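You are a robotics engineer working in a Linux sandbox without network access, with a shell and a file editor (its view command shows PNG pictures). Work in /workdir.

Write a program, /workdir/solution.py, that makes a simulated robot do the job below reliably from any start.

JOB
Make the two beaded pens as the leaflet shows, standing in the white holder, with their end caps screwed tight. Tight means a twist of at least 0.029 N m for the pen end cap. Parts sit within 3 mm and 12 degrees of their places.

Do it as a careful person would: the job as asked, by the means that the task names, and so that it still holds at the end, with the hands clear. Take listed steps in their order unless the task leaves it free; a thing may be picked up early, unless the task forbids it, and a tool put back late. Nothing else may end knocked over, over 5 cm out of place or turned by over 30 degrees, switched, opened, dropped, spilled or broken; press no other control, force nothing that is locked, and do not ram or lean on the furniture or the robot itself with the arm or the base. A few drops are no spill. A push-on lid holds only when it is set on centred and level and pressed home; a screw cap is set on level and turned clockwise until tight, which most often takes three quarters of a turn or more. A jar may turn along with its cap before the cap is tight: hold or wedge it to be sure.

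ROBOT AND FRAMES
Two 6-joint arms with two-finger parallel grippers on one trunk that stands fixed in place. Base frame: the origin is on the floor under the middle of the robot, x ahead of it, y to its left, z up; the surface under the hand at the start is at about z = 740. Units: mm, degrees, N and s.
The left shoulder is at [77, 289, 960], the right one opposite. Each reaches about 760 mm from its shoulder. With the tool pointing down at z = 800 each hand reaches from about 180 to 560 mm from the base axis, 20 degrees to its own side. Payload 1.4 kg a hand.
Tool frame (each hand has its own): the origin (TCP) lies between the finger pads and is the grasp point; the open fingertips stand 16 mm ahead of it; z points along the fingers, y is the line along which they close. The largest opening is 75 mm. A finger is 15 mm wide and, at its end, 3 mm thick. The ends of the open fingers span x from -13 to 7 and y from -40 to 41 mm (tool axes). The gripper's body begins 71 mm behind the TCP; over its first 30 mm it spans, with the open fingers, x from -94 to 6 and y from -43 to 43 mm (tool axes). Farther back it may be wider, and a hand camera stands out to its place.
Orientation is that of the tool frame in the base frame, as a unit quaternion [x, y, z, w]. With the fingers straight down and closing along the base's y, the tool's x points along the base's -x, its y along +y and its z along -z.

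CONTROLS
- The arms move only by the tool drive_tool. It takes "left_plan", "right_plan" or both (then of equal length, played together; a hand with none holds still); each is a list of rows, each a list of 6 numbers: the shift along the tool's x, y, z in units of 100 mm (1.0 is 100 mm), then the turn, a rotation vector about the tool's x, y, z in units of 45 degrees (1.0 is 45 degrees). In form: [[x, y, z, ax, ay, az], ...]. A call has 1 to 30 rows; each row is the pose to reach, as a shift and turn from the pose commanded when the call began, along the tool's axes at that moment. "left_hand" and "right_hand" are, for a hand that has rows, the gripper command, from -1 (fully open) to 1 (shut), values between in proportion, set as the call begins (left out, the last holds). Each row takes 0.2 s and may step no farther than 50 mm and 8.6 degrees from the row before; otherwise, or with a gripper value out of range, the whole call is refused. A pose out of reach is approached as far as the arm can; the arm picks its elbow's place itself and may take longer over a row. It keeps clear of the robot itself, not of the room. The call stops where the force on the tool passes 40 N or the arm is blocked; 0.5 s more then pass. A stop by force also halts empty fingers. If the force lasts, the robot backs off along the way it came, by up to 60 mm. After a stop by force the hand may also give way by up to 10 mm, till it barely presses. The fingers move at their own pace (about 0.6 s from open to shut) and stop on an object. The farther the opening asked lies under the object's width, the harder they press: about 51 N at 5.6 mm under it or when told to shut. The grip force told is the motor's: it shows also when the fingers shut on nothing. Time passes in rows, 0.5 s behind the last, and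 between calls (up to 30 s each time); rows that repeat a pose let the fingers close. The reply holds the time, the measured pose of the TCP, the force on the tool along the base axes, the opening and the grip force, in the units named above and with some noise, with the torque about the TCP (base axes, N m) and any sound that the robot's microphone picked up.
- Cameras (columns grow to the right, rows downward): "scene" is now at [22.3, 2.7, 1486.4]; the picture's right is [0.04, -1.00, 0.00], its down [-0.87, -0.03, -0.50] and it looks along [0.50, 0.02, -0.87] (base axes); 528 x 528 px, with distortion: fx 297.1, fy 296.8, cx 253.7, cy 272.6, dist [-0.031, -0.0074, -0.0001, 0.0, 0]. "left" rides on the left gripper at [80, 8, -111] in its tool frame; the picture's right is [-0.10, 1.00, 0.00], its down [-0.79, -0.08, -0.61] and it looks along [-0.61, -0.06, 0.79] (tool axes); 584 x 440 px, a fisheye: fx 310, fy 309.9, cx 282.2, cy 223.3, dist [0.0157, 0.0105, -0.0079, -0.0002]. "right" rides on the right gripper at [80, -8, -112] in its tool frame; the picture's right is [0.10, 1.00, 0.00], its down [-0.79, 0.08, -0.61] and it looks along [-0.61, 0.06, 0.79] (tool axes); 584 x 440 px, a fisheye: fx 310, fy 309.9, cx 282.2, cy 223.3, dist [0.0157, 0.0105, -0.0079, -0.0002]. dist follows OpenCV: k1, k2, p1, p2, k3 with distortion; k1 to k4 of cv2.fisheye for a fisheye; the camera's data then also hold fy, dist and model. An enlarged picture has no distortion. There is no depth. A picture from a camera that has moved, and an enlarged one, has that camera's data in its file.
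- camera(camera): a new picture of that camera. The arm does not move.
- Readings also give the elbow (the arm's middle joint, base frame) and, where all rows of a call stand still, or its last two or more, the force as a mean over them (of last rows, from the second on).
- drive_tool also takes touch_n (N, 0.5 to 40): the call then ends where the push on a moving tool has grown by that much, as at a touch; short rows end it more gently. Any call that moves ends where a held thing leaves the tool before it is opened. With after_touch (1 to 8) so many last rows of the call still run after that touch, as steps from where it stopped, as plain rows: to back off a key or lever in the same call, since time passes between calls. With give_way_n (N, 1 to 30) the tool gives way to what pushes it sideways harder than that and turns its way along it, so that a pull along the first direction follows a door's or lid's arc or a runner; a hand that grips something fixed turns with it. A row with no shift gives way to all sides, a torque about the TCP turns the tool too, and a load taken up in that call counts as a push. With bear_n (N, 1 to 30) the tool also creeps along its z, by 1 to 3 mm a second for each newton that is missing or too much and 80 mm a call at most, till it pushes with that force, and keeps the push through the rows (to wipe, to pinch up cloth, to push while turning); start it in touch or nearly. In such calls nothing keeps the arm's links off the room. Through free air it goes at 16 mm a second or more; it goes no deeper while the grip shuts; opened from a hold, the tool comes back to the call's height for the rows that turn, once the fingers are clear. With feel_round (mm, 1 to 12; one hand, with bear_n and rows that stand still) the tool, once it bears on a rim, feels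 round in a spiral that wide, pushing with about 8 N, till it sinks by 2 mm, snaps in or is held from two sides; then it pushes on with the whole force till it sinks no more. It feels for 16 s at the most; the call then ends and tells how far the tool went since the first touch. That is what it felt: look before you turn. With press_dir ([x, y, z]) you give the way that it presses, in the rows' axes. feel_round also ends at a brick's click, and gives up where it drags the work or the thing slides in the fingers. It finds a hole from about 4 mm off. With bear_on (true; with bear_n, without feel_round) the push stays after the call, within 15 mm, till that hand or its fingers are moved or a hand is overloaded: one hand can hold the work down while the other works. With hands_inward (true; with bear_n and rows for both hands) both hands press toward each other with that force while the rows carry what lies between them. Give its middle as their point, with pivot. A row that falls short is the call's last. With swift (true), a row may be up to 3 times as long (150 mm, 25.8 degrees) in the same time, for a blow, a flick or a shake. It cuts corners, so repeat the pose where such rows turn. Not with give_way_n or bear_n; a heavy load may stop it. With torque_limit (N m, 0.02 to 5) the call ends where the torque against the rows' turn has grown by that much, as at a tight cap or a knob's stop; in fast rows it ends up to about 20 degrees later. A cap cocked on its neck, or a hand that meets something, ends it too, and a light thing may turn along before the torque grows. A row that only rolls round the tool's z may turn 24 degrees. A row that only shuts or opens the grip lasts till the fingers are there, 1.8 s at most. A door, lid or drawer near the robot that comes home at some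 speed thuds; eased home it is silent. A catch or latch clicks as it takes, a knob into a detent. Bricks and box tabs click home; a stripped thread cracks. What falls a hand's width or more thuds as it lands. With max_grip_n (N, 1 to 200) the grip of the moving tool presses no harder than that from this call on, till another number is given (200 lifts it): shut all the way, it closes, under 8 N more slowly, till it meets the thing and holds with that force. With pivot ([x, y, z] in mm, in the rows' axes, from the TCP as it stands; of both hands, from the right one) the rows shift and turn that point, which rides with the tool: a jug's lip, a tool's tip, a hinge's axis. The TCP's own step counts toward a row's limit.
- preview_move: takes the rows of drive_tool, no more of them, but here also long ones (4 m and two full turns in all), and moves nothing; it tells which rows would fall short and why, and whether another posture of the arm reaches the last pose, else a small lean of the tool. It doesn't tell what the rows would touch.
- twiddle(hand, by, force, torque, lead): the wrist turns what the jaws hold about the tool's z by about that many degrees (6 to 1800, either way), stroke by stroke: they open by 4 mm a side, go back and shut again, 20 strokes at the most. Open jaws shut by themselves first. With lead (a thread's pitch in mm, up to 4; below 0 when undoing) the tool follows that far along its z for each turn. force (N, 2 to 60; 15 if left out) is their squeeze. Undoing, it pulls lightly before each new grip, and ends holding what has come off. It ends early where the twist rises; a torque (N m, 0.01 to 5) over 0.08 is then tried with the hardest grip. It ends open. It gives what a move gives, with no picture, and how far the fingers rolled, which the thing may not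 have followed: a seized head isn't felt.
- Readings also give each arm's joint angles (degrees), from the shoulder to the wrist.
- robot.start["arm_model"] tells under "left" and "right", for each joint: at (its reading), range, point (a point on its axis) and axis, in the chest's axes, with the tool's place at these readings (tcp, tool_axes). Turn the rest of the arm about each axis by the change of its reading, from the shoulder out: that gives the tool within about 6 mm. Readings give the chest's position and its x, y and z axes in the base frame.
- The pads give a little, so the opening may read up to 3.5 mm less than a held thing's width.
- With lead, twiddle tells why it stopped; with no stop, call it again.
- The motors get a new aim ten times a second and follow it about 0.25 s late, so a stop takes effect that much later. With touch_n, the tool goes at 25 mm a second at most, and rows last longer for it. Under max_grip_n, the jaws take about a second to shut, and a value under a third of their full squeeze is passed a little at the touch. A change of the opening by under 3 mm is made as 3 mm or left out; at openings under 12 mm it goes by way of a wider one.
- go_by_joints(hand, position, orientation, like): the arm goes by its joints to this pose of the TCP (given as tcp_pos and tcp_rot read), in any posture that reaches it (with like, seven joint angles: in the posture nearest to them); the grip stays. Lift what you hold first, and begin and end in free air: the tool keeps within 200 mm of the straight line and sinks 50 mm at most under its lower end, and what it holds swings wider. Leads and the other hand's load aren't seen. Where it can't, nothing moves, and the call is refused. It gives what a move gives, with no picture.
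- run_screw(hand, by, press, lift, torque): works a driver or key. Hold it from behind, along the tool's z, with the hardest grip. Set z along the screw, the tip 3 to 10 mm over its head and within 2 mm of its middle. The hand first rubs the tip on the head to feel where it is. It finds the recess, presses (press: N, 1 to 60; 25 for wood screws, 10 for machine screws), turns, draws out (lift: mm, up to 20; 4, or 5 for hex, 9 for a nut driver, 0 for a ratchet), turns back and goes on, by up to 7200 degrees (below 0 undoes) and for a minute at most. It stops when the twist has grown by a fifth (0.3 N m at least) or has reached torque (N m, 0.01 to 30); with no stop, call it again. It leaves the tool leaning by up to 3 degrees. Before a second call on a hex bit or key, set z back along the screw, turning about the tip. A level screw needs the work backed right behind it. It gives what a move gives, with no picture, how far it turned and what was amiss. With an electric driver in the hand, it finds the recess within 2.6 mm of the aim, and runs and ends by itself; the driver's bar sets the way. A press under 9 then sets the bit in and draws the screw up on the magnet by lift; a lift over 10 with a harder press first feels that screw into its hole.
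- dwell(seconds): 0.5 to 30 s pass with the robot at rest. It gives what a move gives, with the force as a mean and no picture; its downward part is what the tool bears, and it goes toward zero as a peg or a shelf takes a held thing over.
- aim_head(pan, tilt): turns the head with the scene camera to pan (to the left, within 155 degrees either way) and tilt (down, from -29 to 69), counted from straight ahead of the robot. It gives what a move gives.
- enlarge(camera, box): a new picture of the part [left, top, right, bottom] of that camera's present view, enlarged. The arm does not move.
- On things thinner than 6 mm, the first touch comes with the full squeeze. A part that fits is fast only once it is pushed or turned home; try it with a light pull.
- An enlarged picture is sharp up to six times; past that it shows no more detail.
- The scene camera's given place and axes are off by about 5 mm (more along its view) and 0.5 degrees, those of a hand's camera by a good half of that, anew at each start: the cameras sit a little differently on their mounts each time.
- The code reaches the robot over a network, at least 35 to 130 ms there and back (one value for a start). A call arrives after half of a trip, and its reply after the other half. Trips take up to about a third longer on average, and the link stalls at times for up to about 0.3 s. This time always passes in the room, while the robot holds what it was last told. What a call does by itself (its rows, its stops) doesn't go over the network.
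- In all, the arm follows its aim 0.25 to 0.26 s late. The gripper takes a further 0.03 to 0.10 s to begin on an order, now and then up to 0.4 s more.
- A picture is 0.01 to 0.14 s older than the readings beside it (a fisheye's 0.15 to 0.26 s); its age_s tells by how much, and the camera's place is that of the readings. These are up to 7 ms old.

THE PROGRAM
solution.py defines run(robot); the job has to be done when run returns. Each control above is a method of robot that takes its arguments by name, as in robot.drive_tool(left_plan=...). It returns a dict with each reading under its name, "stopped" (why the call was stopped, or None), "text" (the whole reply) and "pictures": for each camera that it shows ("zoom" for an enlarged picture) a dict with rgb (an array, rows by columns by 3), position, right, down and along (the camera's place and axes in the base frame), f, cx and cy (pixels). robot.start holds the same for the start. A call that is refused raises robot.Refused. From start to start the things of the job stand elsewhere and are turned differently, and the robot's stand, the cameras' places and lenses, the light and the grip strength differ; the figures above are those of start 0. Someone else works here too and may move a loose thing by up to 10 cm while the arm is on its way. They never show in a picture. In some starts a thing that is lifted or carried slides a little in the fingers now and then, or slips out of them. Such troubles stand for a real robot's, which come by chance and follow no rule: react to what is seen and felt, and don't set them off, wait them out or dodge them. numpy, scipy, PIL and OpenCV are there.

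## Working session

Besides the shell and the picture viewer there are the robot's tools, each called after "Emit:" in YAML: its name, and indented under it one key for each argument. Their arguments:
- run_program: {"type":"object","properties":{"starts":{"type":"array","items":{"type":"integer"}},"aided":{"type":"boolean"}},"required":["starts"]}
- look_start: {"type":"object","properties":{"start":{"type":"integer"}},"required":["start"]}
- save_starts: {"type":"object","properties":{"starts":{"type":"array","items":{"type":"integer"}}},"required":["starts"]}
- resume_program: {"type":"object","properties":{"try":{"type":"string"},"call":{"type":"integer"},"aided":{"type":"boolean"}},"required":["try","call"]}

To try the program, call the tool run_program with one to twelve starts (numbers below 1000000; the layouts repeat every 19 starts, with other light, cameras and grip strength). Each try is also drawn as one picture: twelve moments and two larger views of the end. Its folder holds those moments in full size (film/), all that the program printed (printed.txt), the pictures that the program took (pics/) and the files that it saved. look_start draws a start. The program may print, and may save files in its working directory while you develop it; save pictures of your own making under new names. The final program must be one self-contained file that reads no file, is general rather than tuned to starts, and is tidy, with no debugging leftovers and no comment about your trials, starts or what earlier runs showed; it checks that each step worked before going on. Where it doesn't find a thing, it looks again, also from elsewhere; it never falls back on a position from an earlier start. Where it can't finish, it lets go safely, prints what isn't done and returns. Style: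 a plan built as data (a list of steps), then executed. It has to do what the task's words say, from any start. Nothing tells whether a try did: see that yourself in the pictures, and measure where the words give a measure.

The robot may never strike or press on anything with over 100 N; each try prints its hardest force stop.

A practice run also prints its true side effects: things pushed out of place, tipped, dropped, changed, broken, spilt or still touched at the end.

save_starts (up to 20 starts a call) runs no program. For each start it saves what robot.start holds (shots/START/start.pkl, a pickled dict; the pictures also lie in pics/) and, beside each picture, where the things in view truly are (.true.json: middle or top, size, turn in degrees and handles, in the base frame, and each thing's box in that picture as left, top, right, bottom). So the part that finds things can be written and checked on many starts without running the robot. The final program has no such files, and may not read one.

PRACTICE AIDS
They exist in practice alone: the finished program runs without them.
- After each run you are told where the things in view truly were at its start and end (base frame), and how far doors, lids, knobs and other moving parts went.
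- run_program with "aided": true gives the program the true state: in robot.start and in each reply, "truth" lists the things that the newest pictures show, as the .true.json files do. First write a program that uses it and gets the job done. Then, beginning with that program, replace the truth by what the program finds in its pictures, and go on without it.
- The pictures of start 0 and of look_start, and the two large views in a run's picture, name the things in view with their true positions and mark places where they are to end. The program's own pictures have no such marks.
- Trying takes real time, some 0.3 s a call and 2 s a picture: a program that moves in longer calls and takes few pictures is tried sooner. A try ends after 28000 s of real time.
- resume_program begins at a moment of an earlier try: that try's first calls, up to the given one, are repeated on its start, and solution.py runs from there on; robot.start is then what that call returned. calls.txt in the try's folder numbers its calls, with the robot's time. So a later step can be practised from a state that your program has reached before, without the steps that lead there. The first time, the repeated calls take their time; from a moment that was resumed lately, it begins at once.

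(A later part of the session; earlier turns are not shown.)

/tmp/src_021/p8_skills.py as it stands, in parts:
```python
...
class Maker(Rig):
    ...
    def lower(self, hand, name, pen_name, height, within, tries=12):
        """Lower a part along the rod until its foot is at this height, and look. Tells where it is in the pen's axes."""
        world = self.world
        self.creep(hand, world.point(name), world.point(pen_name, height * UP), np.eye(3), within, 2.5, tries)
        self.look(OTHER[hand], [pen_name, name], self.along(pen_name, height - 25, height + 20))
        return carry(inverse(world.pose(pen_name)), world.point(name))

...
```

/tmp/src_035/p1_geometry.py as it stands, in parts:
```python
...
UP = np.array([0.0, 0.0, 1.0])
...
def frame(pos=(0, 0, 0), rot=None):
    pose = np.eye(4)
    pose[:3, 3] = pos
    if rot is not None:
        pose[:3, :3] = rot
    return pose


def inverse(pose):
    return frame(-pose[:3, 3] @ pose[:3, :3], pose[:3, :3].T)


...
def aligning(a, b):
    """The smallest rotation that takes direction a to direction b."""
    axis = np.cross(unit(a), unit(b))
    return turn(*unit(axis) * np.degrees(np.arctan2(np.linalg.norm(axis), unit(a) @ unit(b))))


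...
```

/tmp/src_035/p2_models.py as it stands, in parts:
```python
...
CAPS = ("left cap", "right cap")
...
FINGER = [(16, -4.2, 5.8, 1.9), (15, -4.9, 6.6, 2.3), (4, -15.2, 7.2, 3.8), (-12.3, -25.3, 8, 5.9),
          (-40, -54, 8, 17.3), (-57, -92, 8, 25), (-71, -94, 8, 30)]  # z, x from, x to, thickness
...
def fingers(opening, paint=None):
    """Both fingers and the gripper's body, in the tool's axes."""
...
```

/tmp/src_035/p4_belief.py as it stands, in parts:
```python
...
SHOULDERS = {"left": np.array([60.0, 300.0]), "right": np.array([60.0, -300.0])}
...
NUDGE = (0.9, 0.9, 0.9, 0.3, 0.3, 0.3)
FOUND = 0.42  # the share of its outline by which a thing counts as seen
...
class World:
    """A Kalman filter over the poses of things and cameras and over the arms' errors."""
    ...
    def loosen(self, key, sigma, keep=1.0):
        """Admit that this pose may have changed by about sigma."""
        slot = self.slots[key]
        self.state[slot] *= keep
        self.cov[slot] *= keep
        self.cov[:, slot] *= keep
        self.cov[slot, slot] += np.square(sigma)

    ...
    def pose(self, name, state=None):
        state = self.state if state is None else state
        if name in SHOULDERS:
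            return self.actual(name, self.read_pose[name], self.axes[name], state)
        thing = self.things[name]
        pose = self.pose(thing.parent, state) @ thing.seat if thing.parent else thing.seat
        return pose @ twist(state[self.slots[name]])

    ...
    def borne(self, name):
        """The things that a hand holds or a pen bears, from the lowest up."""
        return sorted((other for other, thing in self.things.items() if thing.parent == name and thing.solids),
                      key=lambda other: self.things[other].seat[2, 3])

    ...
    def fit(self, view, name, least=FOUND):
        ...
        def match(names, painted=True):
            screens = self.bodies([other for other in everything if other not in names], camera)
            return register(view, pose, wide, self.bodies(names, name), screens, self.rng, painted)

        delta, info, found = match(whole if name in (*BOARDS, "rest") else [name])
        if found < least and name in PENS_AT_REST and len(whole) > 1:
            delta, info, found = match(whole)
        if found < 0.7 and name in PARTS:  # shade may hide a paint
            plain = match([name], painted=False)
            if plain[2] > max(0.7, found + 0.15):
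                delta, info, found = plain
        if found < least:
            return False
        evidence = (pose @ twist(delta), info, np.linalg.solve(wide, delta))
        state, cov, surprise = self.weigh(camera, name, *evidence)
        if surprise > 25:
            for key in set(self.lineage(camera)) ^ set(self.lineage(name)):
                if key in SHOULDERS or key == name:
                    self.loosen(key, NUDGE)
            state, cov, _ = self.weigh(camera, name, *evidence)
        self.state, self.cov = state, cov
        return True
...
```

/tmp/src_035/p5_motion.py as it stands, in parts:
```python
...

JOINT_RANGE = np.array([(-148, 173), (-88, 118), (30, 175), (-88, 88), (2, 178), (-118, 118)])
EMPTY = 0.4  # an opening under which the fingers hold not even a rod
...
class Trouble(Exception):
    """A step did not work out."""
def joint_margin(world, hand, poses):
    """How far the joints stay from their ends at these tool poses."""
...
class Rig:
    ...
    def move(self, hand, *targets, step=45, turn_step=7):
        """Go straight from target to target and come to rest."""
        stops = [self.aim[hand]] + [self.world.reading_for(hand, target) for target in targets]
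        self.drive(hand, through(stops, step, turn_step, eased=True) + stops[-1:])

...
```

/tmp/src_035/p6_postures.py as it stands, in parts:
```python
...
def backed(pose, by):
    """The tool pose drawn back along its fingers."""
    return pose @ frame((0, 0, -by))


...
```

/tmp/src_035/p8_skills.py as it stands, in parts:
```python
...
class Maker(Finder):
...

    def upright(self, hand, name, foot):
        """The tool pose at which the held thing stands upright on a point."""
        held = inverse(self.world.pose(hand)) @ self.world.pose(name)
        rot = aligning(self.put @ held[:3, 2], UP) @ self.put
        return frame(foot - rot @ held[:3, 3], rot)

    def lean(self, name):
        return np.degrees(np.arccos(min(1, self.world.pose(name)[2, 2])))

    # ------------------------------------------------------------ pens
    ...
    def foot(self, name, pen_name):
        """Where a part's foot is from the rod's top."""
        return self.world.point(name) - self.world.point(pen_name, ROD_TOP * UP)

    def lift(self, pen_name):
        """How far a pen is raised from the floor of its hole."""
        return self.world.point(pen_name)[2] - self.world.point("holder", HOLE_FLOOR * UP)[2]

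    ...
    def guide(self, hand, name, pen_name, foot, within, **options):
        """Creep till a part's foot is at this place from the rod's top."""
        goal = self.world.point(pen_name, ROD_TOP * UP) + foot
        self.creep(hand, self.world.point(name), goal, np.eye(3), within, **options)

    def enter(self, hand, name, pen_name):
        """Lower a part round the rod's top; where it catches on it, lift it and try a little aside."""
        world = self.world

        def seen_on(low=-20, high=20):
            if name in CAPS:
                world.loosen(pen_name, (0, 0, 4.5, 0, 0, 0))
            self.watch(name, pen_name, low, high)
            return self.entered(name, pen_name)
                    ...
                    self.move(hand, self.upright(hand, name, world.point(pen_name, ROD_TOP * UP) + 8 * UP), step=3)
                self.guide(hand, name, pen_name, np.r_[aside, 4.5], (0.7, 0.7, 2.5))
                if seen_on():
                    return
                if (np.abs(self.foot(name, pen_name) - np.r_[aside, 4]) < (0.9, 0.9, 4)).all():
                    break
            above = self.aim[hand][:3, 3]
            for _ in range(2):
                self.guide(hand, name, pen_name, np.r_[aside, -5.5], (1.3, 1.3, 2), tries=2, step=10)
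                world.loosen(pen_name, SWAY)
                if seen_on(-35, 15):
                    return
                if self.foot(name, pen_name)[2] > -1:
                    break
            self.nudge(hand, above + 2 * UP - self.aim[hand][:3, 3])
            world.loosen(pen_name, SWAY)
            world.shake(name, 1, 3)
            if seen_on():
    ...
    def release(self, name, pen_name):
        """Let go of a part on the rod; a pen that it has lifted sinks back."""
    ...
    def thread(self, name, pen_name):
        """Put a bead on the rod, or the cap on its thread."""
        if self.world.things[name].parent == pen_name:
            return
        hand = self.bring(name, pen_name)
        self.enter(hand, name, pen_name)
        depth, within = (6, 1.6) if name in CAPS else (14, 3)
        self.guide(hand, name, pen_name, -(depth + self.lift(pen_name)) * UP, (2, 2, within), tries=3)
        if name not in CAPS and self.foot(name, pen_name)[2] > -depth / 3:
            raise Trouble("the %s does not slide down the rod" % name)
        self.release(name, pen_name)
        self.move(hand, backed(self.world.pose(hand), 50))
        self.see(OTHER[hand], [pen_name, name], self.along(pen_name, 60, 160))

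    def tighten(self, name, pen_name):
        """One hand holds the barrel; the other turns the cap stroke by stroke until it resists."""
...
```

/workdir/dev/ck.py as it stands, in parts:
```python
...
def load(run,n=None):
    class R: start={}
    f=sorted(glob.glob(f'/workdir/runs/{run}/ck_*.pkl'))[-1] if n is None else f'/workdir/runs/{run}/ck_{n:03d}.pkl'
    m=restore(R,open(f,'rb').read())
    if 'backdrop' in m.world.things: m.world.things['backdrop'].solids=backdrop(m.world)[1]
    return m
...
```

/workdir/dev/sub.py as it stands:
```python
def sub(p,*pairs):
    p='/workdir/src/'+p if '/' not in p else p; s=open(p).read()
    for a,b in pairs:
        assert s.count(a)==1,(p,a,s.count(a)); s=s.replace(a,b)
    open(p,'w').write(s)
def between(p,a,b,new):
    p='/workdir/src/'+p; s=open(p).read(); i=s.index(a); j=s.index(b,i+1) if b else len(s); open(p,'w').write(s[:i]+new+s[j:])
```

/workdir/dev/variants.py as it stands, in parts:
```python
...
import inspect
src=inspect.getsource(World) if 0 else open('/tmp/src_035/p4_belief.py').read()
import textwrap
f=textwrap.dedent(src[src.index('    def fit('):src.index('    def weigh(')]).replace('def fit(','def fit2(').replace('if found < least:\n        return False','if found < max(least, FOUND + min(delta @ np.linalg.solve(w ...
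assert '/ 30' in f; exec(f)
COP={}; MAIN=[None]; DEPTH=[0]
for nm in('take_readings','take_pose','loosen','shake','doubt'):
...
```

```bash
cd /workdir; cat > /tmp/w.py <<'E'
import glob,re,pickle,numpy as np,collections
S=collections.defaultdict(list)
for d in sorted(glob.glob('runs/0[23][3-9]_start*')):
    try: R=pickle.load(open(d+'/rec.pkl','rb')); L=open(d+'/log.txt').read().split('\n')
    except: continue
    if not L[0].split() or L[0].split()[0] not in('0','1'): continue
    for l in L:
        m=re.match(r' *(\d+) +\S+ play (\w+) .*?err \[(.*?)\] (\S+) F',l)
        if not m or int(m[1])>=len(R): continue
        r=R[int(m[1])][2]; e=r[m[2]+'_joint angles'][3]
        if e<52: S[int(e//3*3)].append((np.linalg.norm(np.array(m[3].split(),float)),d[5:]+':'+m[1]))
for k in sorted(S):
    a=np.array([x[0] for x in S[k]]); print(k,len(a),len({x[1].split(':')[0] for x in S[k]}),'median %.1f p90 %.1f max %.1f'%(np.median(a),np.percentile(a,90),a.max()),[x[1] for x in sorted(S[k])[::-1][:4]])
E
python3 /tmp/w.py; cat /tmp/s1.txt /tmp/s2.txt; ls /tmp/va_*
```

```text
12 19 4 median 24.5 p90 392.4 max 398.8 ['026_start82:482', '026_start82:486', '026_start82:490', '026_start82:478']
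15 15 4 median 8.0 p90 260.8 max 411.4 ['026_start82:468', '026_start82:475', '035_start140:478', '026_start82:474']
18 17 5 median 13.0 p90 57.6 max 100.6 ['035_start140:540', '035_start140:515', '035_start140:479', '034_start8:551']
21 6 4 median 7.5 p90 31.5 max 32.3 ['035_start140:498', '034_start8:564', '026_start82:454', '034_start44:211']
24 9 2 median 2.0 p90 38.3 max 76.4 ['035_start140:512', '034_start8:561', '034_start8:528', '034_start8:524']
27 12 3 median 3.2 p90 7.0 max 67.1 ['035_start140:495', '035_start140:508', '034_start8:515', '029_start102:582']
30 6 2 median 7.5 p90 18.2 max 20.9 ['035_start140:496', '035_start140:513', '034_start8:535', '034_start8:534']
33 11 6 median 2.8 p90 13.5 max 175.0 ['034_start8:566', '026_start82:450', '029_start102:579', '024_start2:88']
36 38 8 median 3.0 p90 6.3 max 9.8 ['029_start102:576', '034_start44:206', '029_start108:663', '026_start83:355']
39 169 20 median 2.3 p90 4.9 max 9.9 ['029_start102:366', '029_start102:369', '029_start105:725', '029_start105:724']
42 725 40 median 3.1 p90 5.4 max 9.9 ['033_start121:507', '033_start121:511', '033_start121:513', '033_start121:543']
45 944 63 median 3.2 p90 5.7 max 143.4 ['024_start1:34', '033_start121:655', '033_start121:664', '033_start121:545']
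48 1128 65 median 3.2 p90 5.7 max 17.5 ['034_start7:353', '034_start7:357', '034_start7:349', '034_start7:348']
51 517 66 median 3.1 p90 5.7 max 14.2 ['034_start7:343', '026_start85:646', '035_start141:229', '029_start102:489']
035_start138 ('thread', 'yellow flower', 'pink pen') the yellow flower is not where it was
035_start138 ('thread', 'pink round', 'pink pen') the left arm is held up
035_start132 ('thread', 'left cap', 'pink pen') the right arm is held up
035_start140 ('thread', 'orange faceted', 'teal pen') the left arm is held up
035_start140 ('thread', 'green round', 'teal pen') no posture for the green round
/tmp/va_035_start138.pkl
/tmp/va_035_start140.pkl
```

```bash
cd /workdir; cat > /tmp/e.py <<'E'
exec(open('/workdir/dev/sub.py').read())
sub('p5_motion.py',('(30, 175)','(36, 175)'))
sub('p4_belief.py',
('''        if found < least:
            return False
''','''        if found < max(least, FOUND + min(delta @ np.linalg.solve(wide, delta) / 30, 0.4)):
            return False  # the farther from where it was expected, the better it has to match
'''))
between('p8_skills.py','    def upright(','    def lean(','''    def upright(self, hand, name, foot):
        """The tool pose at which the held thing stands on a point, as upright as the arm's joints allow."""
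        held = inverse(self.world.pose(hand)) @ self.world.pose(name)
        axis = self.put @ held[:3, 2]
        rots = [aligning(axis, axis + share * (UP - axis)) @ self.put for share in np.linspace(1, 0, 6)]
        tools = [frame(foot - rot @ held[:3, 3], rot) for rot in rots]
        return max(tools, key=lambda tool: min(0, joint_margin(self.world, hand, [tool])))

''')
sub('p8_skills.py',
('''    def enter(self, hand, name, pen_name):''','''    def lower(self, hand, name, pen_name, foot, within, tries):
        """Guide a part down until its foot is at this place or lower."""
        for _ in range(tries):
            if self.foot(name, pen_name)[2] > foot[2] + within[2]:
                self.guide(hand, name, pen_name, foot, within, tries=1, step=10)

    def enter(self, hand, name, pen_name):'''),
('''                self.guide(hand, name, pen_name, np.r_[aside, -5.5], (1.3, 1.3, 2), tries=2, step=10)
''','''                self.lower(hand, name, pen_name, np.r_[aside, -5.5], (1.3, 1.3, 2), 2)
'''),
('''        self.guide(hand, name, pen_name, -(depth + self.lift(pen_name)) * UP, (2, 2, within), tries=3)
''','''        self.lower(hand, name, pen_name, -(depth + self.lift(pen_name)) * UP, (2, 2, within), 3)
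'''),
('''        self.release(name, pen_name)
        self.move(hand, backed(self.world.pose(hand), 50))
''','''        self.release(name, pen_name)
        if "thud" in self.reply["text"]:
            raise Trouble("the %s fell beside the rod" % name)
        self.move(hand, backed(self.world.pose(hand), 50))
'''))
E
python3 /tmp/e.py; sleep 400; ls /tmp/va_*
```

```text
/tmp/va_035_start132.pkl
/tmp/va_035_start133.pkl
/tmp/va_035_start134.pkl
/tmp/va_035_start135.pkl
/tmp/va_035_start136.pkl
/tmp/va_035_start137.pkl
/tmp/va_035_start138.pkl
/tmp/va_035_start139.pkl
/tmp/va_035_start140.pkl
/tmp/va_035_start141.pkl
/tmp/va_035_start142.pkl
/tmp/va_035_start143.pkl
```

```bash
cd /workdir; cat /tmp/s1.txt /tmp/s2.txt; cat > dev/varan.py <<'E'
import glob,pickle,numpy as np,collections
np.set_printoptions(precision=2,suppress=True,linewidth=200)
R=[r for f in sorted(glob.glob('/tmp/va_*.pkl')) for r in pickle.load(open(f,'rb'))]
keys=list(R[0][5])
for kind in('bead','cap'):
    E=[r for r in R if r[3] and ('cap' in r[2])==(kind=='cap') and not(r[0].endswith('138') and 'beige' in r[2])]
    print(kind,len(E))
    for k in keys:
        a=np.array([r[5][k] for r in E]); rad=np.hypot(a[:,0],a[:,1]); print('  ',k,'rad median %.2f p90 %.2f max %.2f'%(np.median(rad),np.percentile(rad,90),rad.max()),'z mean %.2f sd %.2f'%(a[:,2].mean(),a[:,2].std()),'lean %.1f'%a[:,4].mean())
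    if kind=='cap':
        for r in E: print(r[0][-3:],r[1],*['%s %s %s'%(k,r[5][k][:4].round(1),r[6].get(k,'')) for k in keys])
print('fails',{k:collections.Counter(r[6][k] for r in R).most_common(9) for k in keys[1:]})
for r in R:
    if r[0].endswith('138') and 'beige' in r[2] or r[0].endswith('137') and 'left cap' in r[2]: print(r[0][-3:],r[1],*['%s %s %s'%(k,r[5][k][:4].round(1),r[6].get(k,'')) for k in keys])
E
python3 dev/varan.py
```

```text
035_start138 ('thread', 'yellow flower', 'pink pen') the yellow flower is not where it was
035_start138 ('thread', 'pink round', 'pink pen') the left arm is held up
035_start132 ('thread', 'left cap', 'pink pen') the right arm is held up
035_start135 ('thread', 'white round', 'pink pen') call 68: drive_tool None, recorded enlarge right
035_start135 ('thread', 'yellow flower', 'pink pen') call 131: drive_tool None, recorded enlarge right
035_start135 ('thread', 'left cap', 'pink pen') call 192: drive_tool None, recorded enlarge right
035_start140 ('thread', 'orange faceted', 'teal pen') the left arm is held up
035_start140 ('thread', 'green round', 'teal pen') no posture for the green round
035_start137 ('thread', 'purple round', 'teal pen') the left arm is held up
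035_start137 ('thread', 'blue star', 'teal pen') the left arm is held up
035_start137 ('thread', 'right cap', 'teal pen') the left arm is held up
035_start139 ('thread', 'yellow flower', 'pink pen') call 167: drive_tool None, recorded enlarge right
bead 83
   old rad median 0.56 p90 0.83 max 1.46 z mean -6.16 sd 2.48 lean 0.9
   both rad median 0.57 p90 0.92 max 10.24 z mean -5.95 sd 2.60 lean 1.3
   fing rad median 0.77 p90 1.68 max 4.42 z mean -6.07 sd 2.44 lean 1.0
   own1 rad median 0.58 p90 0.90 max 8.60 z mean -6.13 sd 2.54 lean 1.3
cap 18
   old rad median 0.54 p90 0.76 max 1.50 z mean -4.24 sd 0.21 lean 1.5
   both rad median 0.52 p90 0.80 max 1.70 z mean -4.15 sd 0.23 lean 2.9
   fing rad median 1.10 p90 1.67 max 1.71 z mean -4.39 sd 0.41 lean 1.6
   own1 rad median 0.60 p90 0.77 max 2.57 z mean -4.18 sd 0.23 lean 2.9
132 579 old [-0.1  0.7 -4.1  1.5]  both [-0.3  0.5 -4.   1.3] +++++ fing [ 0.1  1.1 -4.2  1.3] ++++ own1 [-0.3  0.5 -4.   1.3] +++++
133 196 old [ 0.   0.6 -4.3 -0.1]  both [-0.1  0.6 -4.4  0. ] +++++ fing [ 0.7 -0.2 -4.7  0.1] ++++ own1 [-0.1  0.6 -4.4  0. ] +++++
133 512 old [-0.6 -0.3 -3.9  0.1]  both [-0.5 -0.1 -4.   0.2] +++++ fing [ 0.2  0.7 -4.2  0.3] ++++ own1 [-0.5 -0.2 -3.8  0.1] +++++
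134 226 old [ 0.3  0.2 -4.3  0.3]  both [ 0.3  0.3 -4.1  0.3] +++++ fing [ 0.5  0.  -4.3  0.5] ++++ own1 [ 0.3  0.  -4.   0.1] +++++
134 553 old [-0.3  0.1 -4.4  0.3]  both [-0.4  0.  -4.3  0.3] +++++ fing [ 0.6  1.1 -4.5  0.4] ++++ own1 [-0.5 -0.  -4.3  0.4] +++++
135 535 old [-0.5 -0.6 -4.2  0.5]  both [-0.4 -0.6 -4.1  0.6] +++++ fing [ 0.7  0.9 -4.9  0.6] ++++ own1 [-0.3 -0.7 -4.1  0.8] +++++
136 226 old [ 0.5 -0.6 -4.2  0.2]  both [ 0.1 -0.3 -4.   0.4] ++-++ fing [ 0.9 -0.9 -4.4  0.2] ++++ own1 [ 0.3 -0.5 -4.1  0.2] +++-+
136 553 old [ 0.1  0.2 -4.2  0.5]  both [ 0.1  0.5 -4.2  0.6] +-+++ fing [ 0.1  0.6 -4.2  0.6] +-+++ own1 [ 0.1  0.6 -4.2  1.5] ++-++
137 238 old [-0.2  0.3 -4.4 -3.9]  both [-0.8 -0.1 -4.1  0.7] +++++ fing [ 0.6 -1.6 -4.7  1.1] ++++ own1 [-0.7 -0.2 -4.1  0.7] +++++
139 246 old [-0.   0.4 -4.4 -0.1]  both [-0.1  0.4 -4.2  0. ] +++++ fing [ 1.3 -1.  -5.1  0.3] ++++ own1 [-0.1  0.3 -4.3 -0. ] +++++
139 591 old [ 0.   0.1 -4.2  0.4]  both [-0.3 -0.3 -4.1  0.5] +++++ fing [ 0.5  0.6 -4.5  0.5] ++++ own1 [-0.3 -0.3 -4.1  0.5] +++++
140 206 old [-0.1  0.3 -4.5  0.3]  both [-0.2 -0.7 -4.2  0.3] +++++ fing [ 0.4  0.2 -4.4  0.4] ++++ own1 [-0.2 -0.7 -4.2  0.3] +++++
141 226 old [-0.4 -0.3 -4.4  0.3]  both [-0.1 -0.3 -4.1  0.4] +++++ fing [-0.  -0.3 -4.3  0.9] ++++ own1 [-0.4 -0.2 -4.3  0.5] +++++
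141 547 old [-0.5 -0.2 -4.   1.2]  both [-0.4 -0.1 -3.9  0.6] +++++ fing [ 0.9  0.6 -4.4 -0.1] ++++ own1 [ 0.3  0.7 -4.4  2. ] +++++
142 235 old [ 0.5 -0.6 -4.  -1.4]  both [-0.1 -0.2 -4.  -1. ] +-+++ fing [ 1.3 -0.7 -4.1 -1. ] ++++ own1 [-0.1  0.3 -4.  -1. ] ++-++
142 546 old [-0.6 -0.3 -4.1  8.6]  both [-0.6 -0.5 -3.9  8.6] +++++ fing [-0.8 -0.8 -3.4  8.8] ++++ own1 [-0.5 -0.3 -4.   8.7] +++++
143 220 old [ 1.  -1.1 -4.7  1. ]  both [ 1.  -1.4 -4.9  1.2] ++-++ fing [ 1.  -1.4 -5.   1.5] ++++ own1 [ 1.8 -1.8 -4.9  1.4] +++++
143 574 old [-0.5 -0.6 -3.9  0.1]  both [-0.6 -0.4 -4.1  0.1] +++++ fing [-0.3 -0.3 -3.8  0.3] ++++ own1 [-0.3  0.1 -4.2  0.8] +++++
fails {'both': [('+++++', 400), ('++-++', 19), ('+-+++', 10), ('-++++', 2)], 'fing': [('++++', 424), ('+-+++', 6), ('-+++', 1)], 'own1': [('+++++', 408), ('+++-+', 13), ('++-++', 9), ('+-+++', 1)]}
137 200 old [ 5.  -2.6 12.7  0.3]  both [ 0.7  1.5 16.1  0.1] ++-++ fing [ 0.7  1.5 16.1  0.1] ++++ own1 [ 0.7  1.5 16.1  0.1] +++-+
137 204 old [-1.3  1.   6.5  0.5]  both [-6.1  5.4  9.1  0.3] +++++ fing [-4.3  3.8  8.4  0.3] ++++ own1 [-6.1  5.4  9.1  0.3] +++++
137 209 old [-0.9  0.2  4.4 -3. ]  both [-5.   4.   6.   0.5] ++-++ fing [-3.4  2.5  5.4  0.4] ++++ own1 [-5.   4.   6.   0.5] +++-+
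137 214 old [ 0.9 -3.7  7.2 -7.2]  both [-4.9  3.7  5.4  0.6] ++-++ fing [-3.4  2.3  4.8  0.5] ++++ own1 [-4.8  3.7  5.4  0.6] +++-+
137 217 old [  6.6   3.3   1.  -10.7]  both [-6.9  4.6 -5.5  0.4] ++-++ fing [-6.2  3.8 -5.9  0.2] ++++ own1 [-6.8  4.5 -5.6  0.4] +++-+
137 220 old [ 7.8  2.8 13.3 -9. ]  both [-5.3  4.2  9.3  0.4] +++++ fing [-3.8  2.7  8.6  0.4] ++++ own1 [-5.3  4.2  9.3  0.4] +++++
137 226 old [-10.4   0.3  -0.6  -5. ]  both [-13.6   0.6  -0.9   0.3] +++++ fing [-12.4  -0.7  -1.3   0.4] ++++ own1 [-13.6   0.6  -0.9   0.3] +++++
137 230 old [-5.3 -2.   4.4 -5. ]  both [-6.  -1.4  4.6  0.4] +++++ fing [-4.1 -3.3  3.5  1. ] ++++ own1 [-6.  -1.4  4.6  0.5] +++++
137 234 old [ 0.8  1.2  2.3 -4.8]  both [0.3 1.4 2.7 0.3] +++++ fing [ 2.1 -0.4  1.5  0.9] ++++ own1 [0.4 1.3 2.7 0.3] +++++
137 238 old [-0.2  0.3 -4.4 -3.9]  both [-0.8 -0.1 -4.1  0.7] +++++ fing [ 0.6 -1.6 -4.7  1.1] ++++ own1 [-0.7 -0.2 -4.1  0.7] +++++
138 103 old [-5.1 -0.7 15.7 -1.2]  both [-2.6  2.3 13.3 -0.9] ++-++ fing [-2.7  2.4 13.3 -0.9] ++++ own1 [-1.8  3.7 11.5 -0.8] +++++
138 109 old [-1.6  3.7  5.6 -2.1]  both [ 1.7  8.1  2.7 -1. ] +++++ fing [ 0.9  7.   3.8 -1.9] ++++ own1 [ 0.6  6.7 -0.1 -0.6] +++++
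138 113 old [-0.2  0.4  4.7 -2.1]  both [ 3.2  5.   1.7 -0.9] +++++ fing [ 2.4  3.7  2.9 -1.7] ++++ own1 [ 3.4  5.4 -0.2 -0.8] +++++
138 117 old [ 2.   2.1 -5.4 -2.2]  both [ 5.4  7.1 -7.4 -1. ] +++++ fing [ 4.7  6.  -6.9 -1.8] ++++ own1 [ 5.6  7.4 -9.  -1.2] +++++
138 121 old [ 2.   2.1 -3.  -2.3]  both [ 5.5  7.3 -5.1 -1. ] +++++ fing [ 4.8  6.3 -4.9 -1.9] ++++ own1 [ 5.7  7.6 -6.4 -1.3] +++++
138 124 old [ 0.7  0.8 15.4 -2.5]  both [ 4.1  5.8 11.9 -1. ] +++++ fing [ 3.8  5.2 12.6 -1.9] ++++ own1 [ 4.   5.2 11.3 -1.3] +++++
138 131 old [ 0.4 -0.7  5.7 -2.5]  both [ 4.1  4.9  2.9 -1.1] +++++ fing [ 3.7  4.2  3.6 -2. ] ++++ own1 [ 4.1  4.7  3.2 -1.5] +++++
138 135 old [ 2.7  0.9 -6.2 -2.6]  both [ 6.4  6.8 -8.3 -1.1] +++++ fing [ 6.1  6.3 -7.  -2.3] ++++ own1 [ 6.4  6.7 -7.7 -1.7] +++++
138 139 old [ 2.8  1.2 -5.4 -2.7]  both [ 6.5  7.1 -7.  -1.2] +++++ fing [ 6.2  6.5 -6.2 -2.4] ++++ own1 [ 6.5  7.  -6.3 -1.8] +++++
138 142 old [-2.1 -2.7 10.5 -2.8]  both [ 2.   3.2  7.8 -1.2] +++++ fing [ 1.5  2.   9.3 -2.5] ++++ own1 [ 1.8  2.5  9.3 -1.9] +++++
138 145 old [ 0.4 -0.6  6.1 -2.7]  both [ 4.2  5.2  3.5 -1.2] +++++ fing [ 4.5  5.3  6.7 -3.1] ++++ own1 [ 4.2  4.9  6.3 -2.1] +++++
138 149 old [ 2.1  0.8 -8.9 -2.7]  both [  6.2   6.9 -10.8  -1.2] +++++ fing [ 5.8  6.4 -7.5 -3.8] ++++ own1 [ 6.1  6.8 -7.3 -2.2] +++++
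```

```bash
cd /workdir; cat > /tmp/w.py <<'E'
exec(open('dev/varan.py').read().split("for kind")[0])
bad={(r[0],r[2]) for r in R if not(r[0].endswith('138') and 'beige' in r[2] or r[0].endswith('137') and 'left cap' in r[2]) and np.linalg.norm(r[5]['both'][:3]-r[5]['old'][:3])>1.6}
for r in R:
    if (r[0],r[2]) in bad: print(r[0][-3:],r[1],r[2],*['%s %s %s'%(k,r[5][k].round(1),r[6].get(k,'')) for k in keys[:3]])
E
python3 /tmp/w.py
```

```text
132 483 orange faceted old [-0.5  2.4 18.2 -0.   0.5]  both [-0.6  2.4 18.2 -0.   1.6] +++++ fing [ 0.1  1.9 18.  -0.   1.4] ++++
132 487 orange faceted old [ 1.  -1.3  5.8 -0.   0.4]  both [ 0.8 -1.2  5.8 -0.   1.4] +++++ fing [ 1.4 -1.6  5.5 -0.   1.8] ++++
132 492 orange faceted old [-1.8  0.3  4.4  0.7  0.8]  both [-1.9  0.5  4.4  0.8  1.8] +++++ fing [-1.3 -0.1  4.   0.8  2.3] ++++
132 496 orange faceted old [ 0.5 -1.1  6.   1.4  0.5]  both [-1.1  0.2  6.6  0.7  1.6] +++++ fing [ 1.1 -1.6  5.4  1.6  2.3] ++++
132 500 orange faceted old [ 1.4 -1.6  0.5  1.5  2.3]  both [ 0.4 -0.7  3.8 -1.   1.9] +++++ fing [ 2.1 -2.2  0.1  1.6  0.7] ++++
132 503 orange faceted old [ 0.5 -1.   6.4  1.5  0.7]  both [-0.8  0.   8.9 -0.8  1.7] +++++ fing [ 1.  -1.4  5.9  1.6  2.9] ++++
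132 506 orange faceted old [-0.4 -0.5  6.3  1.4  0.9]  both [ 0.2 -0.7  8.7 -0.   1.2] +++++ fing [ 0.8 -1.3  5.5  1.7  3.4] ++++
132 509 orange faceted old [ 0.   0.  -3.   1.4  1. ]  both [-0.   0.1 -0.5 -0.   1.3] +++++ fing [ 0.5 -0.5 -3.6  1.7  3.5] ++++
134 96 beige faceted old [ 2.6 -1.1 13.9 -0.   0.1]  both [ 2.6 -1.  14.  -0.   0.2] +++++ fing [ 1.7 -2.1 14.6 -0.1  0.8] ++++
134 103 beige faceted old [-1.4  1.  11.7 -0.1  0.2]  both [-1.4  0.9 11.8 -0.1  0.6] +++++ fing [-2.4 -0.4 12.1 -0.   1.5] ++++
134 109 beige faceted old [-1.8  0.   3.2 -0.   0.4]  both [-2.5 -0.9  3.8  0.4  0.7] +++++ fing [-2.8 -1.5  3.6 -0.   1.4] ++++
134 115 beige faceted old [-0.7 -0.5  6.4 -0.1  0.5]  both [-0.8 -0.7  8.6 -1.   0.7] +++++ fing [-1.7 -1.9  6.1 -0.   1.3] ++++
134 119 beige faceted old [ -0.2   0.1 -11.4  -0.1   0.5]  both [-0.3 -0.  -9.2 -1.   0.6] +++++ fing [ -1.2  -1.3 -12.   -0.    1.5] ++++
134 177 pink round old [ 1.1  0.9 15.2 -0.7  0.1]  both [ 1.   0.9 15.3 -0.7  0.2] +++++ fing [ 0.9  0.6 15.6 -0.7  0.1] ++++
134 182 pink round old [-1.3 -0.1  2.2 -0.5  0.5]  both [-2.  -1.   2.5 -0.2  1. ] +++++ fing [-2.2 -1.4  2.4 -0.2  0.8] ++++
134 187 pink round old [-1.6 -0.9  2.5 -0.5  0.6]  both [-2.9 -2.8  3.3 -0.9  1. ] +++++ fing [-3.  -2.9  3.4 -1.1  0.8] ++++
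134 192 pink round old [-1.  -0.5  2.  -0.5  0.3]  both [-2.6 -2.7  3.2 -2.6  0.8] +-+++ fing [-2.8 -3.   3.6 -1.9  0.6] ++++
134 196 pink round old [ -0.4   0.2 -11.1  -0.6   0.4]  both [ -0.4   0.6 -10.9  -2.5   0.6] +++++ fing [ -0.8   0.9 -10.9   0.1   0.2] ++++
136 536 right cap old [-1.1 -2.6 14.7 -0.   0.3]  both [-0.7 -0.7 16.2 -0.   0.6] +++++ fing [-0.7 -0.8 16.4 -0.   0.6] ++++
136 543 right cap old [-1.2 -0.1  2.5  0.1  1.2]  both [-1.9 -0.8  2.4  0.3  3. ] +++++ fing [-1.2 -0.3  3.3  0.1  0.9] ++++
136 549 right cap old [-0.9 -0.2  3.1  0.4  1.6]  both [-1.5 -1.   3.   0.6  3.3] +++++ fing [-0.9 -0.2  3.8  0.4  0.4] ++++
136 553 right cap old [ 0.1  0.2 -4.2  0.5  0.3]  both [ 0.1  0.5 -4.2  0.6  1.3] +-+++ fing [ 0.1  0.6 -4.2  0.6  1.3] +-+++
137 484 orange faceted old [ 0.4  1.3 17.9 -0.   0.5]  both [ 0.4  1.2 17.8 -0.   0.7] +++++ fing [ 0.6  1.  17.8 -0.   1.3] ++++
137 489 orange faceted old [-0.8 -0.3  3.  -0.   0.6]  both [-0.9 -0.3  3.  -0.   0.5] +++++ fing [-0.6 -0.6  2.6 -0.   2.5] ++++
137 493 orange faceted old [-1.1  1.4  2.3 -0.3  0.5]  both [ 0.7 -1.   1.  -0.   0.3] +++++ fing [ 1.  -1.2  1.5 -0.1  2.4] ++++
137 496 orange faceted old [-0.6  0.   2.1 -0.1  0.7]  both [-0.4 -0.3  1.2 -0.   0.5] +++++ fing [-0.1 -0.6  1.2 -0.   4.4] ++++
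137 498 orange faceted old [-0.6 -0.   2.6 -0.5  0.7]  both [-0.5 -0.2  2.5 -1.2  0.8] +++++ fing [-0.1 -0.7  2.3 -1.1  4.6] ++++
137 501 orange faceted old [ 0.4 -0.8 -4.1 -0.3  0.6]  both [ 0.7 -0.8 -3.2 -1.3  0.8] +++++ fing [ 1.  -1.2 -3.9 -1.1  4.8] ++++
137 522 green round old [ 2.3  3.9 16.2 -0.3  0.5]  both [ 2.2  3.9 16.2 -0.3  0.6] +++++ fing [ 3.1  2.9 16.  -0.3  0.4] ++++
137 525 green round old [-0.9 -0.3  7.2 -0.6  0.4]  both [-1.3  0.2  8.9 -3.2  0.4] +++++ fing [ 0.1 -1.3  5.7 -0.4  0.6] ++++
137 528 green round old [-0.7 -0.3  6.3 -0.6  0.5]  both [-0.8 -0.1  8.2 -3.2  0.3] +++++ fing [-0.4 -0.6  3.5  0.4  0.5] ++++
137 531 green round old [ 2.6 -3.6 -4.7 -0.6  0.4]  both [-0.2 -0.4 -1.5 -3.2  0.7] +++++ fing [ 0.4 -0.9 -5.   0.3  0.4] ++++
137 535 green round old [-0.8 -0.6 -7.3  0.1  0.2]  both [-0.9  0.8 -2.8 -3.1  0.4] -++++ fing [-0.3 -3.5 -6.3  0.3  0.5] ++++
138 172 yellow flower old [ 1.9  3.7 15.2 -2.4  0.6]  both [ 1.9  3.7 15.  -2.2  0.6] +++++ fing [ 2.3  3.3 15.1 -2.2  0.6] ++++
138 176 yellow flower old [ 0.  -0.5  3.1 -2.1  0.9]  both [ 1.8 -2.   6.4 -3.3  1.2] -++++ fing [ 2.2 -2.5  5.2 -2.7  0.4] -+++
138 179 yellow flower old [-0.2 -0.4 -4.5 -2.2  1.1]  both [ 7.5 -7.  -1.3 -3.6  1.8] +++++ fing [ 1.8 -2.2 -2.9 -2.8  0.3] ++++
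140 457 orange faceted old [1.5 3.6 9.3 0.  1.5]  both [1.2 3.8 9.2 0.  0.3] +++++ fing [1.8 3.3 9.4 0.  0.2] ++++
140 461 orange faceted old [ 0.   0.3  4.9 -0.   2.5]  both [-0.1  0.4  4.9  0.   1.5] +++++ fing [ 0.9 -0.4  4.5  0.   0.2] ++++
140 465 orange faceted old [ 0.9 -0.4  1.  -0.   3.2]  both [ 0.8 -0.4  1.1  0.   2.4] +++++ fing [ 1.9 -1.4  0.9  0.   0.4] ++++
140 468 orange faceted old [-0.4  0.   2.6 -0.   3.4]  both [-0.5  0.2  3.3  0.   3.6] +++++ fing [ 1.1 -1.3  2.1  0.   1. ] ++++
140 470 orange faceted old [-0.4 -0.   2.4 -0.   3.7]  both [-0.4  0.1  3.1  0.   3.8] +++++ fing [ 1.3 -1.5  1.8  0.   1.8] ++++
140 474 orange faceted old [ 0.6  0.5  0.5 -0.   4.2]  both [0.5 0.6 1.6 0.  4.5] +++++ fing [ 2.4 -1.2 -0.1  0.   2.9] ++++
140 477 orange faceted old [ 0.5 -0.8  6.5 -0.   5.2]  both [-1.   0.7  6.9  0.4  5.2] +++++ fing [ 2.2 -2.4  4.7  0.   3.3] ++++
141 456 orange faceted old [-1.8 -0.5 13.9  0.1  0.4]  both [-2.  -0.4 14.1  0.1  1.2] +++++ fing [-1.  -1.2 14.1  0.1  0.9] ++++
141 460 orange faceted old [-0.6 -1.4  5.9 -0.6  0.7]  both [-0.8 -1.3  5.3  0.1  1.7] +++++ fing [ 0.1 -2.   5.5  0.   1.1] ++++
141 466 orange faceted old [ 1.3 -0.9  3.9 -1.2  1.1]  both [-0.   0.1  2.5  0.1  2.4] +++++ fing [ 1.8 -1.4  4.5 -0.8  1.4] ++++
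141 470 orange faceted old [-0.5  0.1  2.7 -0.8  1.8]  both [-0.8  0.3  2.6  0.1  3. ] +++++ fing [ 0.1 -0.4  3.1 -0.2  1.9] ++++
141 474 orange faceted old [-0.5  0.5 -8.  -0.8  2. ]  both [-0.8  0.8 -7.9  0.1  3. ] +++++ fing [ 0.   0.1 -7.4 -0.1  2. ] ++++
143 139 yellow flower old [-2.   0.4 15.   0.1  1.8]  both [-2.   0.4 14.9  0.1  1.7] +++++ fing [-2.3  0.6 14.9  0.1  0.9] ++++
143 143 yellow flower old [-0.7 -1.   4.   0.1  1.6]  both [-0.6 -1.   3.9  0.1  1.3] +++++ fing [-0.3 -1.3  3.7  0.1  0.5] ++++
143 146 yellow flower old [-0.4 -1.1  2.4  0.1  1.8]  both [ 0.1 -1.5  3.1 -0.4  1.2] +++++ fing [-0.  -1.4  1.9  0.1  0.6] ++++
143 149 yellow flower old [-0.2 -1.1  3.3  0.1  1.7]  both [-0.2 -1.1  4.6 -1.4  1.1] +++++ fing [ 0.3 -1.5  2.6  0.1  0.9] ++++
143 153 yellow flower old [-0.6 -0.3 -6.5  0.1  1.7]  both [-0.8 -0.1 -4.8 -1.4  1.1] +++++ fing [-0.4 -0.3 -6.7  0.1  1. ] ++++
```

```bash
cd /workdir; cat > dev/variants_def.py <<'E'
_so=World.solids
@functools.lru_cache(maxsize=64)
def fingers2(opening):
    global FINGER
    keep=FINGER; FINGER=[(z,x0-(1.2 if z<10 else 0.5),x1,t) for z,x0,x1,t in keep]
    try: return fingers.__wrapped__(opening,'black')
    finally: FINGER=keep
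World.solids=lambda W,n: fingers2(W.opening[n]) if n in SHOULDERS and getattr(W,'wide',0) else _so(W,n)
def common(C,views,name,pen,hand,fing,part=True,soft=True,wide=0):
    marks=[pen]+C.borne(pen)[-1:]; ok=[]; C.wide=wide
    if name in CAPS: fit2(C,views[0],marks[-1])
    ok.append(any(fit2(C,views[0],m) for m in marks))
    if fing:
        ok.append(fit2(C,views[0],hand))
        if soft: C.loosen(hand,NUDGE)
    p=part and fit2(C,views[0],name); ok.append(p)
    ok.append(any(fit2(C,views[1],m) for m in marks)); ok.append(fit2(C,views[1],name))
    if not p and not fing: ok.append(fit2(C,views[0],hand))
    return ''.join('+' if o else '-' for o in ok)
VAR={'first':lambda C,v,n,p,h,first: common(C,v,n,p,h,first),
     'fingW':lambda C,v,n,p,h,first: common(C,v,n,p,h,True,False,False,1),
     'softW':lambda C,v,n,p,h,first: common(C,v,n,p,h,True,wide=1)}
E
export OMP_NUM_THREADS=1 OPENBLAS_NUM_THREADS=1; mkdir -p /tmp/va1; mv /tmp/va_*.pkl /tmp/va1/
python3 dev/variants.py 035_start{138,132,133,134,135,136} > /tmp/s1.txt 2>&1 & python3 dev/variants.py 035_start{140,137,139,141,142,143} > /tmp/s2.txt 2>&1; wait; python3 dev/varan.py | cut -c1-170
```

```text
bead 83
   old rad median 0.56 p90 0.83 max 1.46 z mean -6.16 sd 2.48 lean 0.9
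   first rad median 0.59 p90 0.87 max 8.64 z mean -6.05 sd 2.54 lean 1.0
   fingW rad median 0.73 p90 1.59 max 9.60 z mean -5.94 sd 2.41 lean 1.0
   softW rad median 0.56 p90 0.94 max 10.69 z mean -6.16 sd 2.55 lean 1.1
cap 18
   old rad median 0.54 p90 0.76 max 1.50 z mean -4.24 sd 0.21 lean 1.5
   first rad median 0.51 p90 0.89 max 1.60 z mean -4.21 sd 0.25 lean 1.6
   fingW rad median 0.92 p90 1.72 max 2.46 z mean -4.42 sd 0.44 lean 1.5
   softW rad median 0.54 p90 1.15 max 2.78 z mean -4.22 sd 0.33 lean 2.1
132 579 old [-0.1  0.7 -4.1  1.5]  first [-0.4  0.5 -4.   1.3] ++++ fingW [ 0.2  1.2 -4.2  1.4] ++-++ softW [-0.2  0.4 -3.9  1.3] +++++
133 196 old [ 0.   0.6 -4.3 -0.1]  first [ 0.   0.5 -4.4 -0.1] ++++ fingW [ 0.6 -0.1 -4.6  0.1] ++-++ softW [-0.   0.6 -4.4 -0.1] +++++
133 512 old [-0.6 -0.3 -3.9  0.1]  first [-0.6 -0.3 -3.9  0.1] ++++ fingW [ 0.1  0.6 -4.2  0.3] ++-++ softW [-0.7 -0.3 -3.8  0.1] +++++
134 226 old [ 0.3  0.2 -4.3  0.3]  first [ 0.3  0.3 -4.3  0.3] ++++ fingW [ 0.5  0.2 -4.   0.3] ++-++ softW [ 0.4  0.  -4.  -0.2] +++++
134 553 old [-0.3  0.1 -4.4  0.3]  first [-0.4  0.1 -4.4  0.4] ++++ fingW [ 0.7  1.2 -4.6  0.5] ++-++ softW [-0.4  0.1 -4.4  0. ] +++++
135 535 old [-0.5 -0.6 -4.2  0.5]  first [-0.4 -0.8 -4.   0.2] ++++ fingW [ 0.4  0.5 -4.5  0.6] ++-++ softW [-0.4 -0.5 -4.1 -0.1] +++++
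136 226 old [ 0.5 -0.6 -4.2  0.2]  first [ 0.5 -0.7 -4.3  0.3] +-+++ fingW [ 0.8 -0.9 -4.4  0.2] ++-++ softW [ 0.7 -0.8 -4.5 -0.1] ++-++
136 553 old [ 0.1  0.2 -4.2  0.5]  first [ 0.2  0.4 -4.2  0.5] ++++ fingW [ 1.4  2.1 -5.5  0.8] ++-++ softW [ 0.1  0.5 -4.5  0.4] +++++
137 238 old [-0.2  0.3 -4.4 -3.9]  first [-0.7 -0.2 -4.1  0.2] ++++ fingW [ 0.7 -1.6 -4.8  1.1] ++-++ softW [-0.6 -0.1 -4.1  0.1] +++++
139 246 old [-0.   0.4 -4.4 -0.1]  first [-0.1  0.3 -4.3  0.1] ++++ fingW [ 1.1 -0.8 -4.9  0.1] ++-++ softW [ 0.   0.2 -4.3 -0.2] +++++
139 591 old [ 0.   0.1 -4.2  0.4]  first [-0.  -0.1 -4.1  0.5] ++++ fingW [ 0.4  0.4 -4.4  0.4] ++-++ softW [ 0.1 -0.  -4.1  0.2] +++++
140 206 old [-0.1  0.3 -4.5  0.3]  first [-0.1  0.3 -4.5  0.3] ++++ fingW [ 0.3  0.2 -4.4  0.4] ++-++ softW [-0.1  0.4 -4.5  0.1] +++++
141 226 old [-0.4 -0.3 -4.4  0.3]  first [-0.4 -0.3 -4.4  0.5] ++++ fingW [ 0.1 -0.8 -4.6  0.9] ++-++ softW [-0.4 -0.3 -4.5 -0. ] +++++
141 547 old [-0.5 -0.2 -4.   1.2]  first [-0.4 -0.1 -4.1  1.4] ++++ fingW [ 0.7  0.5 -4.1 -0.1] ++-++ softW [-0.3 -1.3 -4.1 -1.3] +++++
142 235 old [ 0.5 -0.6 -4.  -1.4]  first [ 0.  -0.3 -4.  -1.5] ++++ fingW [ 1.1 -0.4 -4.1 -1. ] ++-++ softW [ 0.1 -0.4 -4.  -1.7] +++++
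142 546 old [-0.6 -0.3 -4.1  8.6]  first [-0.6 -0.3 -4.   8.6] ++++ fingW [-0.7 -0.6 -3.5  8.8] ++-++ softW [-0.6 -0.3 -4.   8.4] +++++
143 220 old [ 1.  -1.1 -4.7  1. ]  first [ 1.  -1.3 -4.9  1.2] +-+++ fingW [ 1.  -1.4 -5.   1.3] ++-++ softW [ 1.8 -2.1 -5.2  2.3] +++++
143 574 old [-0.5 -0.6 -3.9  0.1]  first [-0.5 -0.6 -3.9  0. ] ++++ fingW [-0.3 -0.3 -3.8  0.3] ++-++ softW [-0.4 -0.6 -3.7 -0.2] +++++
fails {'first': [('++++', 316), ('+++++', 98), ('+-+++', 13), ('++-++', 3), ('-+++', 1)], 'fingW': [('++-++', 425), ('+--++', 5), ('-+-++', 1)], 'softW': [('+++++', 411),
137 200 old [ 5.  -2.6 12.7  0.3]  first [ 0.3  1.8 16.2  0.1] ++-++ fingW [ 0.6  1.7 16.1  0.1] ++-++ softW [ 0.2  2.  16.3  0.1] ++-++
137 204 old [-1.3  1.   6.5  0.5]  first [-6.   5.3  9.   0.2] ++++ fingW [-4.2  3.7  8.3  0.3] ++-++ softW [-5.7  5.   9.   0.2] +++++
137 209 old [-0.9  0.2  4.4 -3. ]  first [-5.8  4.7  6.4  0.2] ++++ fingW [-3.8  2.9  5.9  0.3] ++-++ softW [-5.3  4.3  6.5  0.1] +++++
137 214 old [ 0.9 -3.7  7.2 -7.2]  first [-5.7  4.4  5.8  0.3] ++++ fingW [-3.8  2.7  5.6  0.3] ++-++ softW [-5.2  4.1  6.1  0.1] +++++
137 217 old [  6.6   3.3   1.  -10.7]  first [-7.3  4.3 -5.4  0.2] ++++ fingW [-6.2  3.6 -5.9  0.3] ++-++ softW [-6.7  3.8 -6.3  0.2] ++-++
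137 220 old [ 7.8  2.8 13.3 -9. ]  first [-5.5  4.1  9.2 -0. ] ++++ fingW [-3.7  2.6  8.5  0.5] ++-++ softW [-5.2  4.   9.3  0.1] +++++
137 226 old [-10.4   0.3  -0.6  -5. ]  first [-13.7   0.6  -0.9  -0.2] ++++ fingW [-12.3  -0.7  -1.3   0.6] ++-++ softW [-13.5   0.7  -1.   -0.1] +++++
137 230 old [-5.3 -2.   4.4 -5. ]  first [-5.6 -1.9  4.5  0.1] ++++ fingW [-4.5 -2.8  4.   1. ] ++-++ softW [-5.7 -1.7  4.5  0.1] +++++
137 234 old [ 0.8  1.2  2.3 -4.8]  first [2.1 2.7 2.4 0.1] ++++ fingW [1.7 0.  2.2 0.8] ++-++ softW [ 0.6  1.1  2.7 -0.2] +++++
137 238 old [-0.2  0.3 -4.4 -3.9]  first [-0.7 -0.2 -4.1  0.2] ++++ fingW [ 0.7 -1.6 -4.8  1.1] ++-++ softW [-0.6 -0.1 -4.1  0.1] +++++
138 103 old [-5.1 -0.7 15.7 -1.2]  first [-2.8  2.2 13.6 -0.9] ++-++ fingW [-2.6  2.4 13.2 -0.9] ++-++ softW [-2.8  2.1 13.6 -0.9] ++-++
138 109 old [-1.6  3.7  5.6 -2.1]  first [ 1.7  7.9  3.2 -1.1] ++++ fingW [ 1.   7.   3.8 -1.9] ++-++ softW [ 1.7  8.2  2.8 -1. ] +++++
138 113 old [-0.2  0.4  4.7 -2.1]  first [ 3.   4.6  2.6 -1.1] ++++ fingW [ 2.5  3.9  3.2 -1.8] ++-++ softW [ 3.2  5.1  1.6 -0.9] +++++
138 117 old [ 2.   2.1 -5.4 -2.2]  first [ 5.3  6.8 -6.7 -1.1] ++++ fingW [ 4.7  6.1 -6.6 -1.9] ++-++ softW [ 5.4  7.1 -7.7 -1. ] +++++
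138 121 old [ 2.   2.1 -3.  -2.3]  first [ 5.6  7.1 -4.5 -1.2] ++++ fingW [ 4.8  6.3 -4.6 -2. ] ++-++ softW [ 5.5  7.3 -5.1 -1. ] +++++
138 124 old [ 0.7  0.8 15.4 -2.5]  first [ 4.5  5.8 12.1 -1.1] ++++ fingW [ 3.8  5.2 12.6 -2. ] ++-++ softW [ 4.2  5.8 11.9 -1. ] +++++
138 131 old [ 0.4 -0.7  5.7 -2.5]  first [ 4.1  4.6  3.7 -1.2] ++++ fingW [ 3.8  4.2  3.6 -2.1] ++-++ softW [ 4.1  5.   4.  -1.1] +++++
138 135 old [ 2.7  0.9 -6.2 -2.6]  first [ 6.5  6.7 -7.3 -1.3] ++++ fingW [ 6.1  6.3 -7.  -2.4] ++-++ softW [ 6.4  6.8 -6.9 -1.2] +++++
138 139 old [ 2.8  1.2 -5.4 -2.7]  first [ 6.6  7.  -5.9 -1.4] ++++ fingW [ 6.1  6.5 -6.2 -2.5] ++-++ softW [ 6.4  7.1 -5.1 -1.2] +++++
138 142 old [-2.1 -2.7 10.5 -2.8]  first [ 1.8  2.5  9.2 -1.4] ++++ fingW [ 1.5  2.1  9.3 -2.5] ++-++ softW [ 1.9  2.8 10.2 -1.3] +++++
138 145 old [ 0.4 -0.6  6.1 -2.7]  first [ 4.2  4.8  6.1 -1.5] ++++ fingW [ 4.   4.7  6.7 -2.8] ++-++ softW [ 4.2  5.1  6.5 -1.3] +++++
138 149 old [ 2.1  0.8 -8.9 -2.7]  first [ 6.1  6.7 -7.6 -1.5] ++++ fingW [ 5.9  6.4 -7.6 -2.8] ++-++ softW [ 6.1  6.9 -7.2 -1.3] +++++
```

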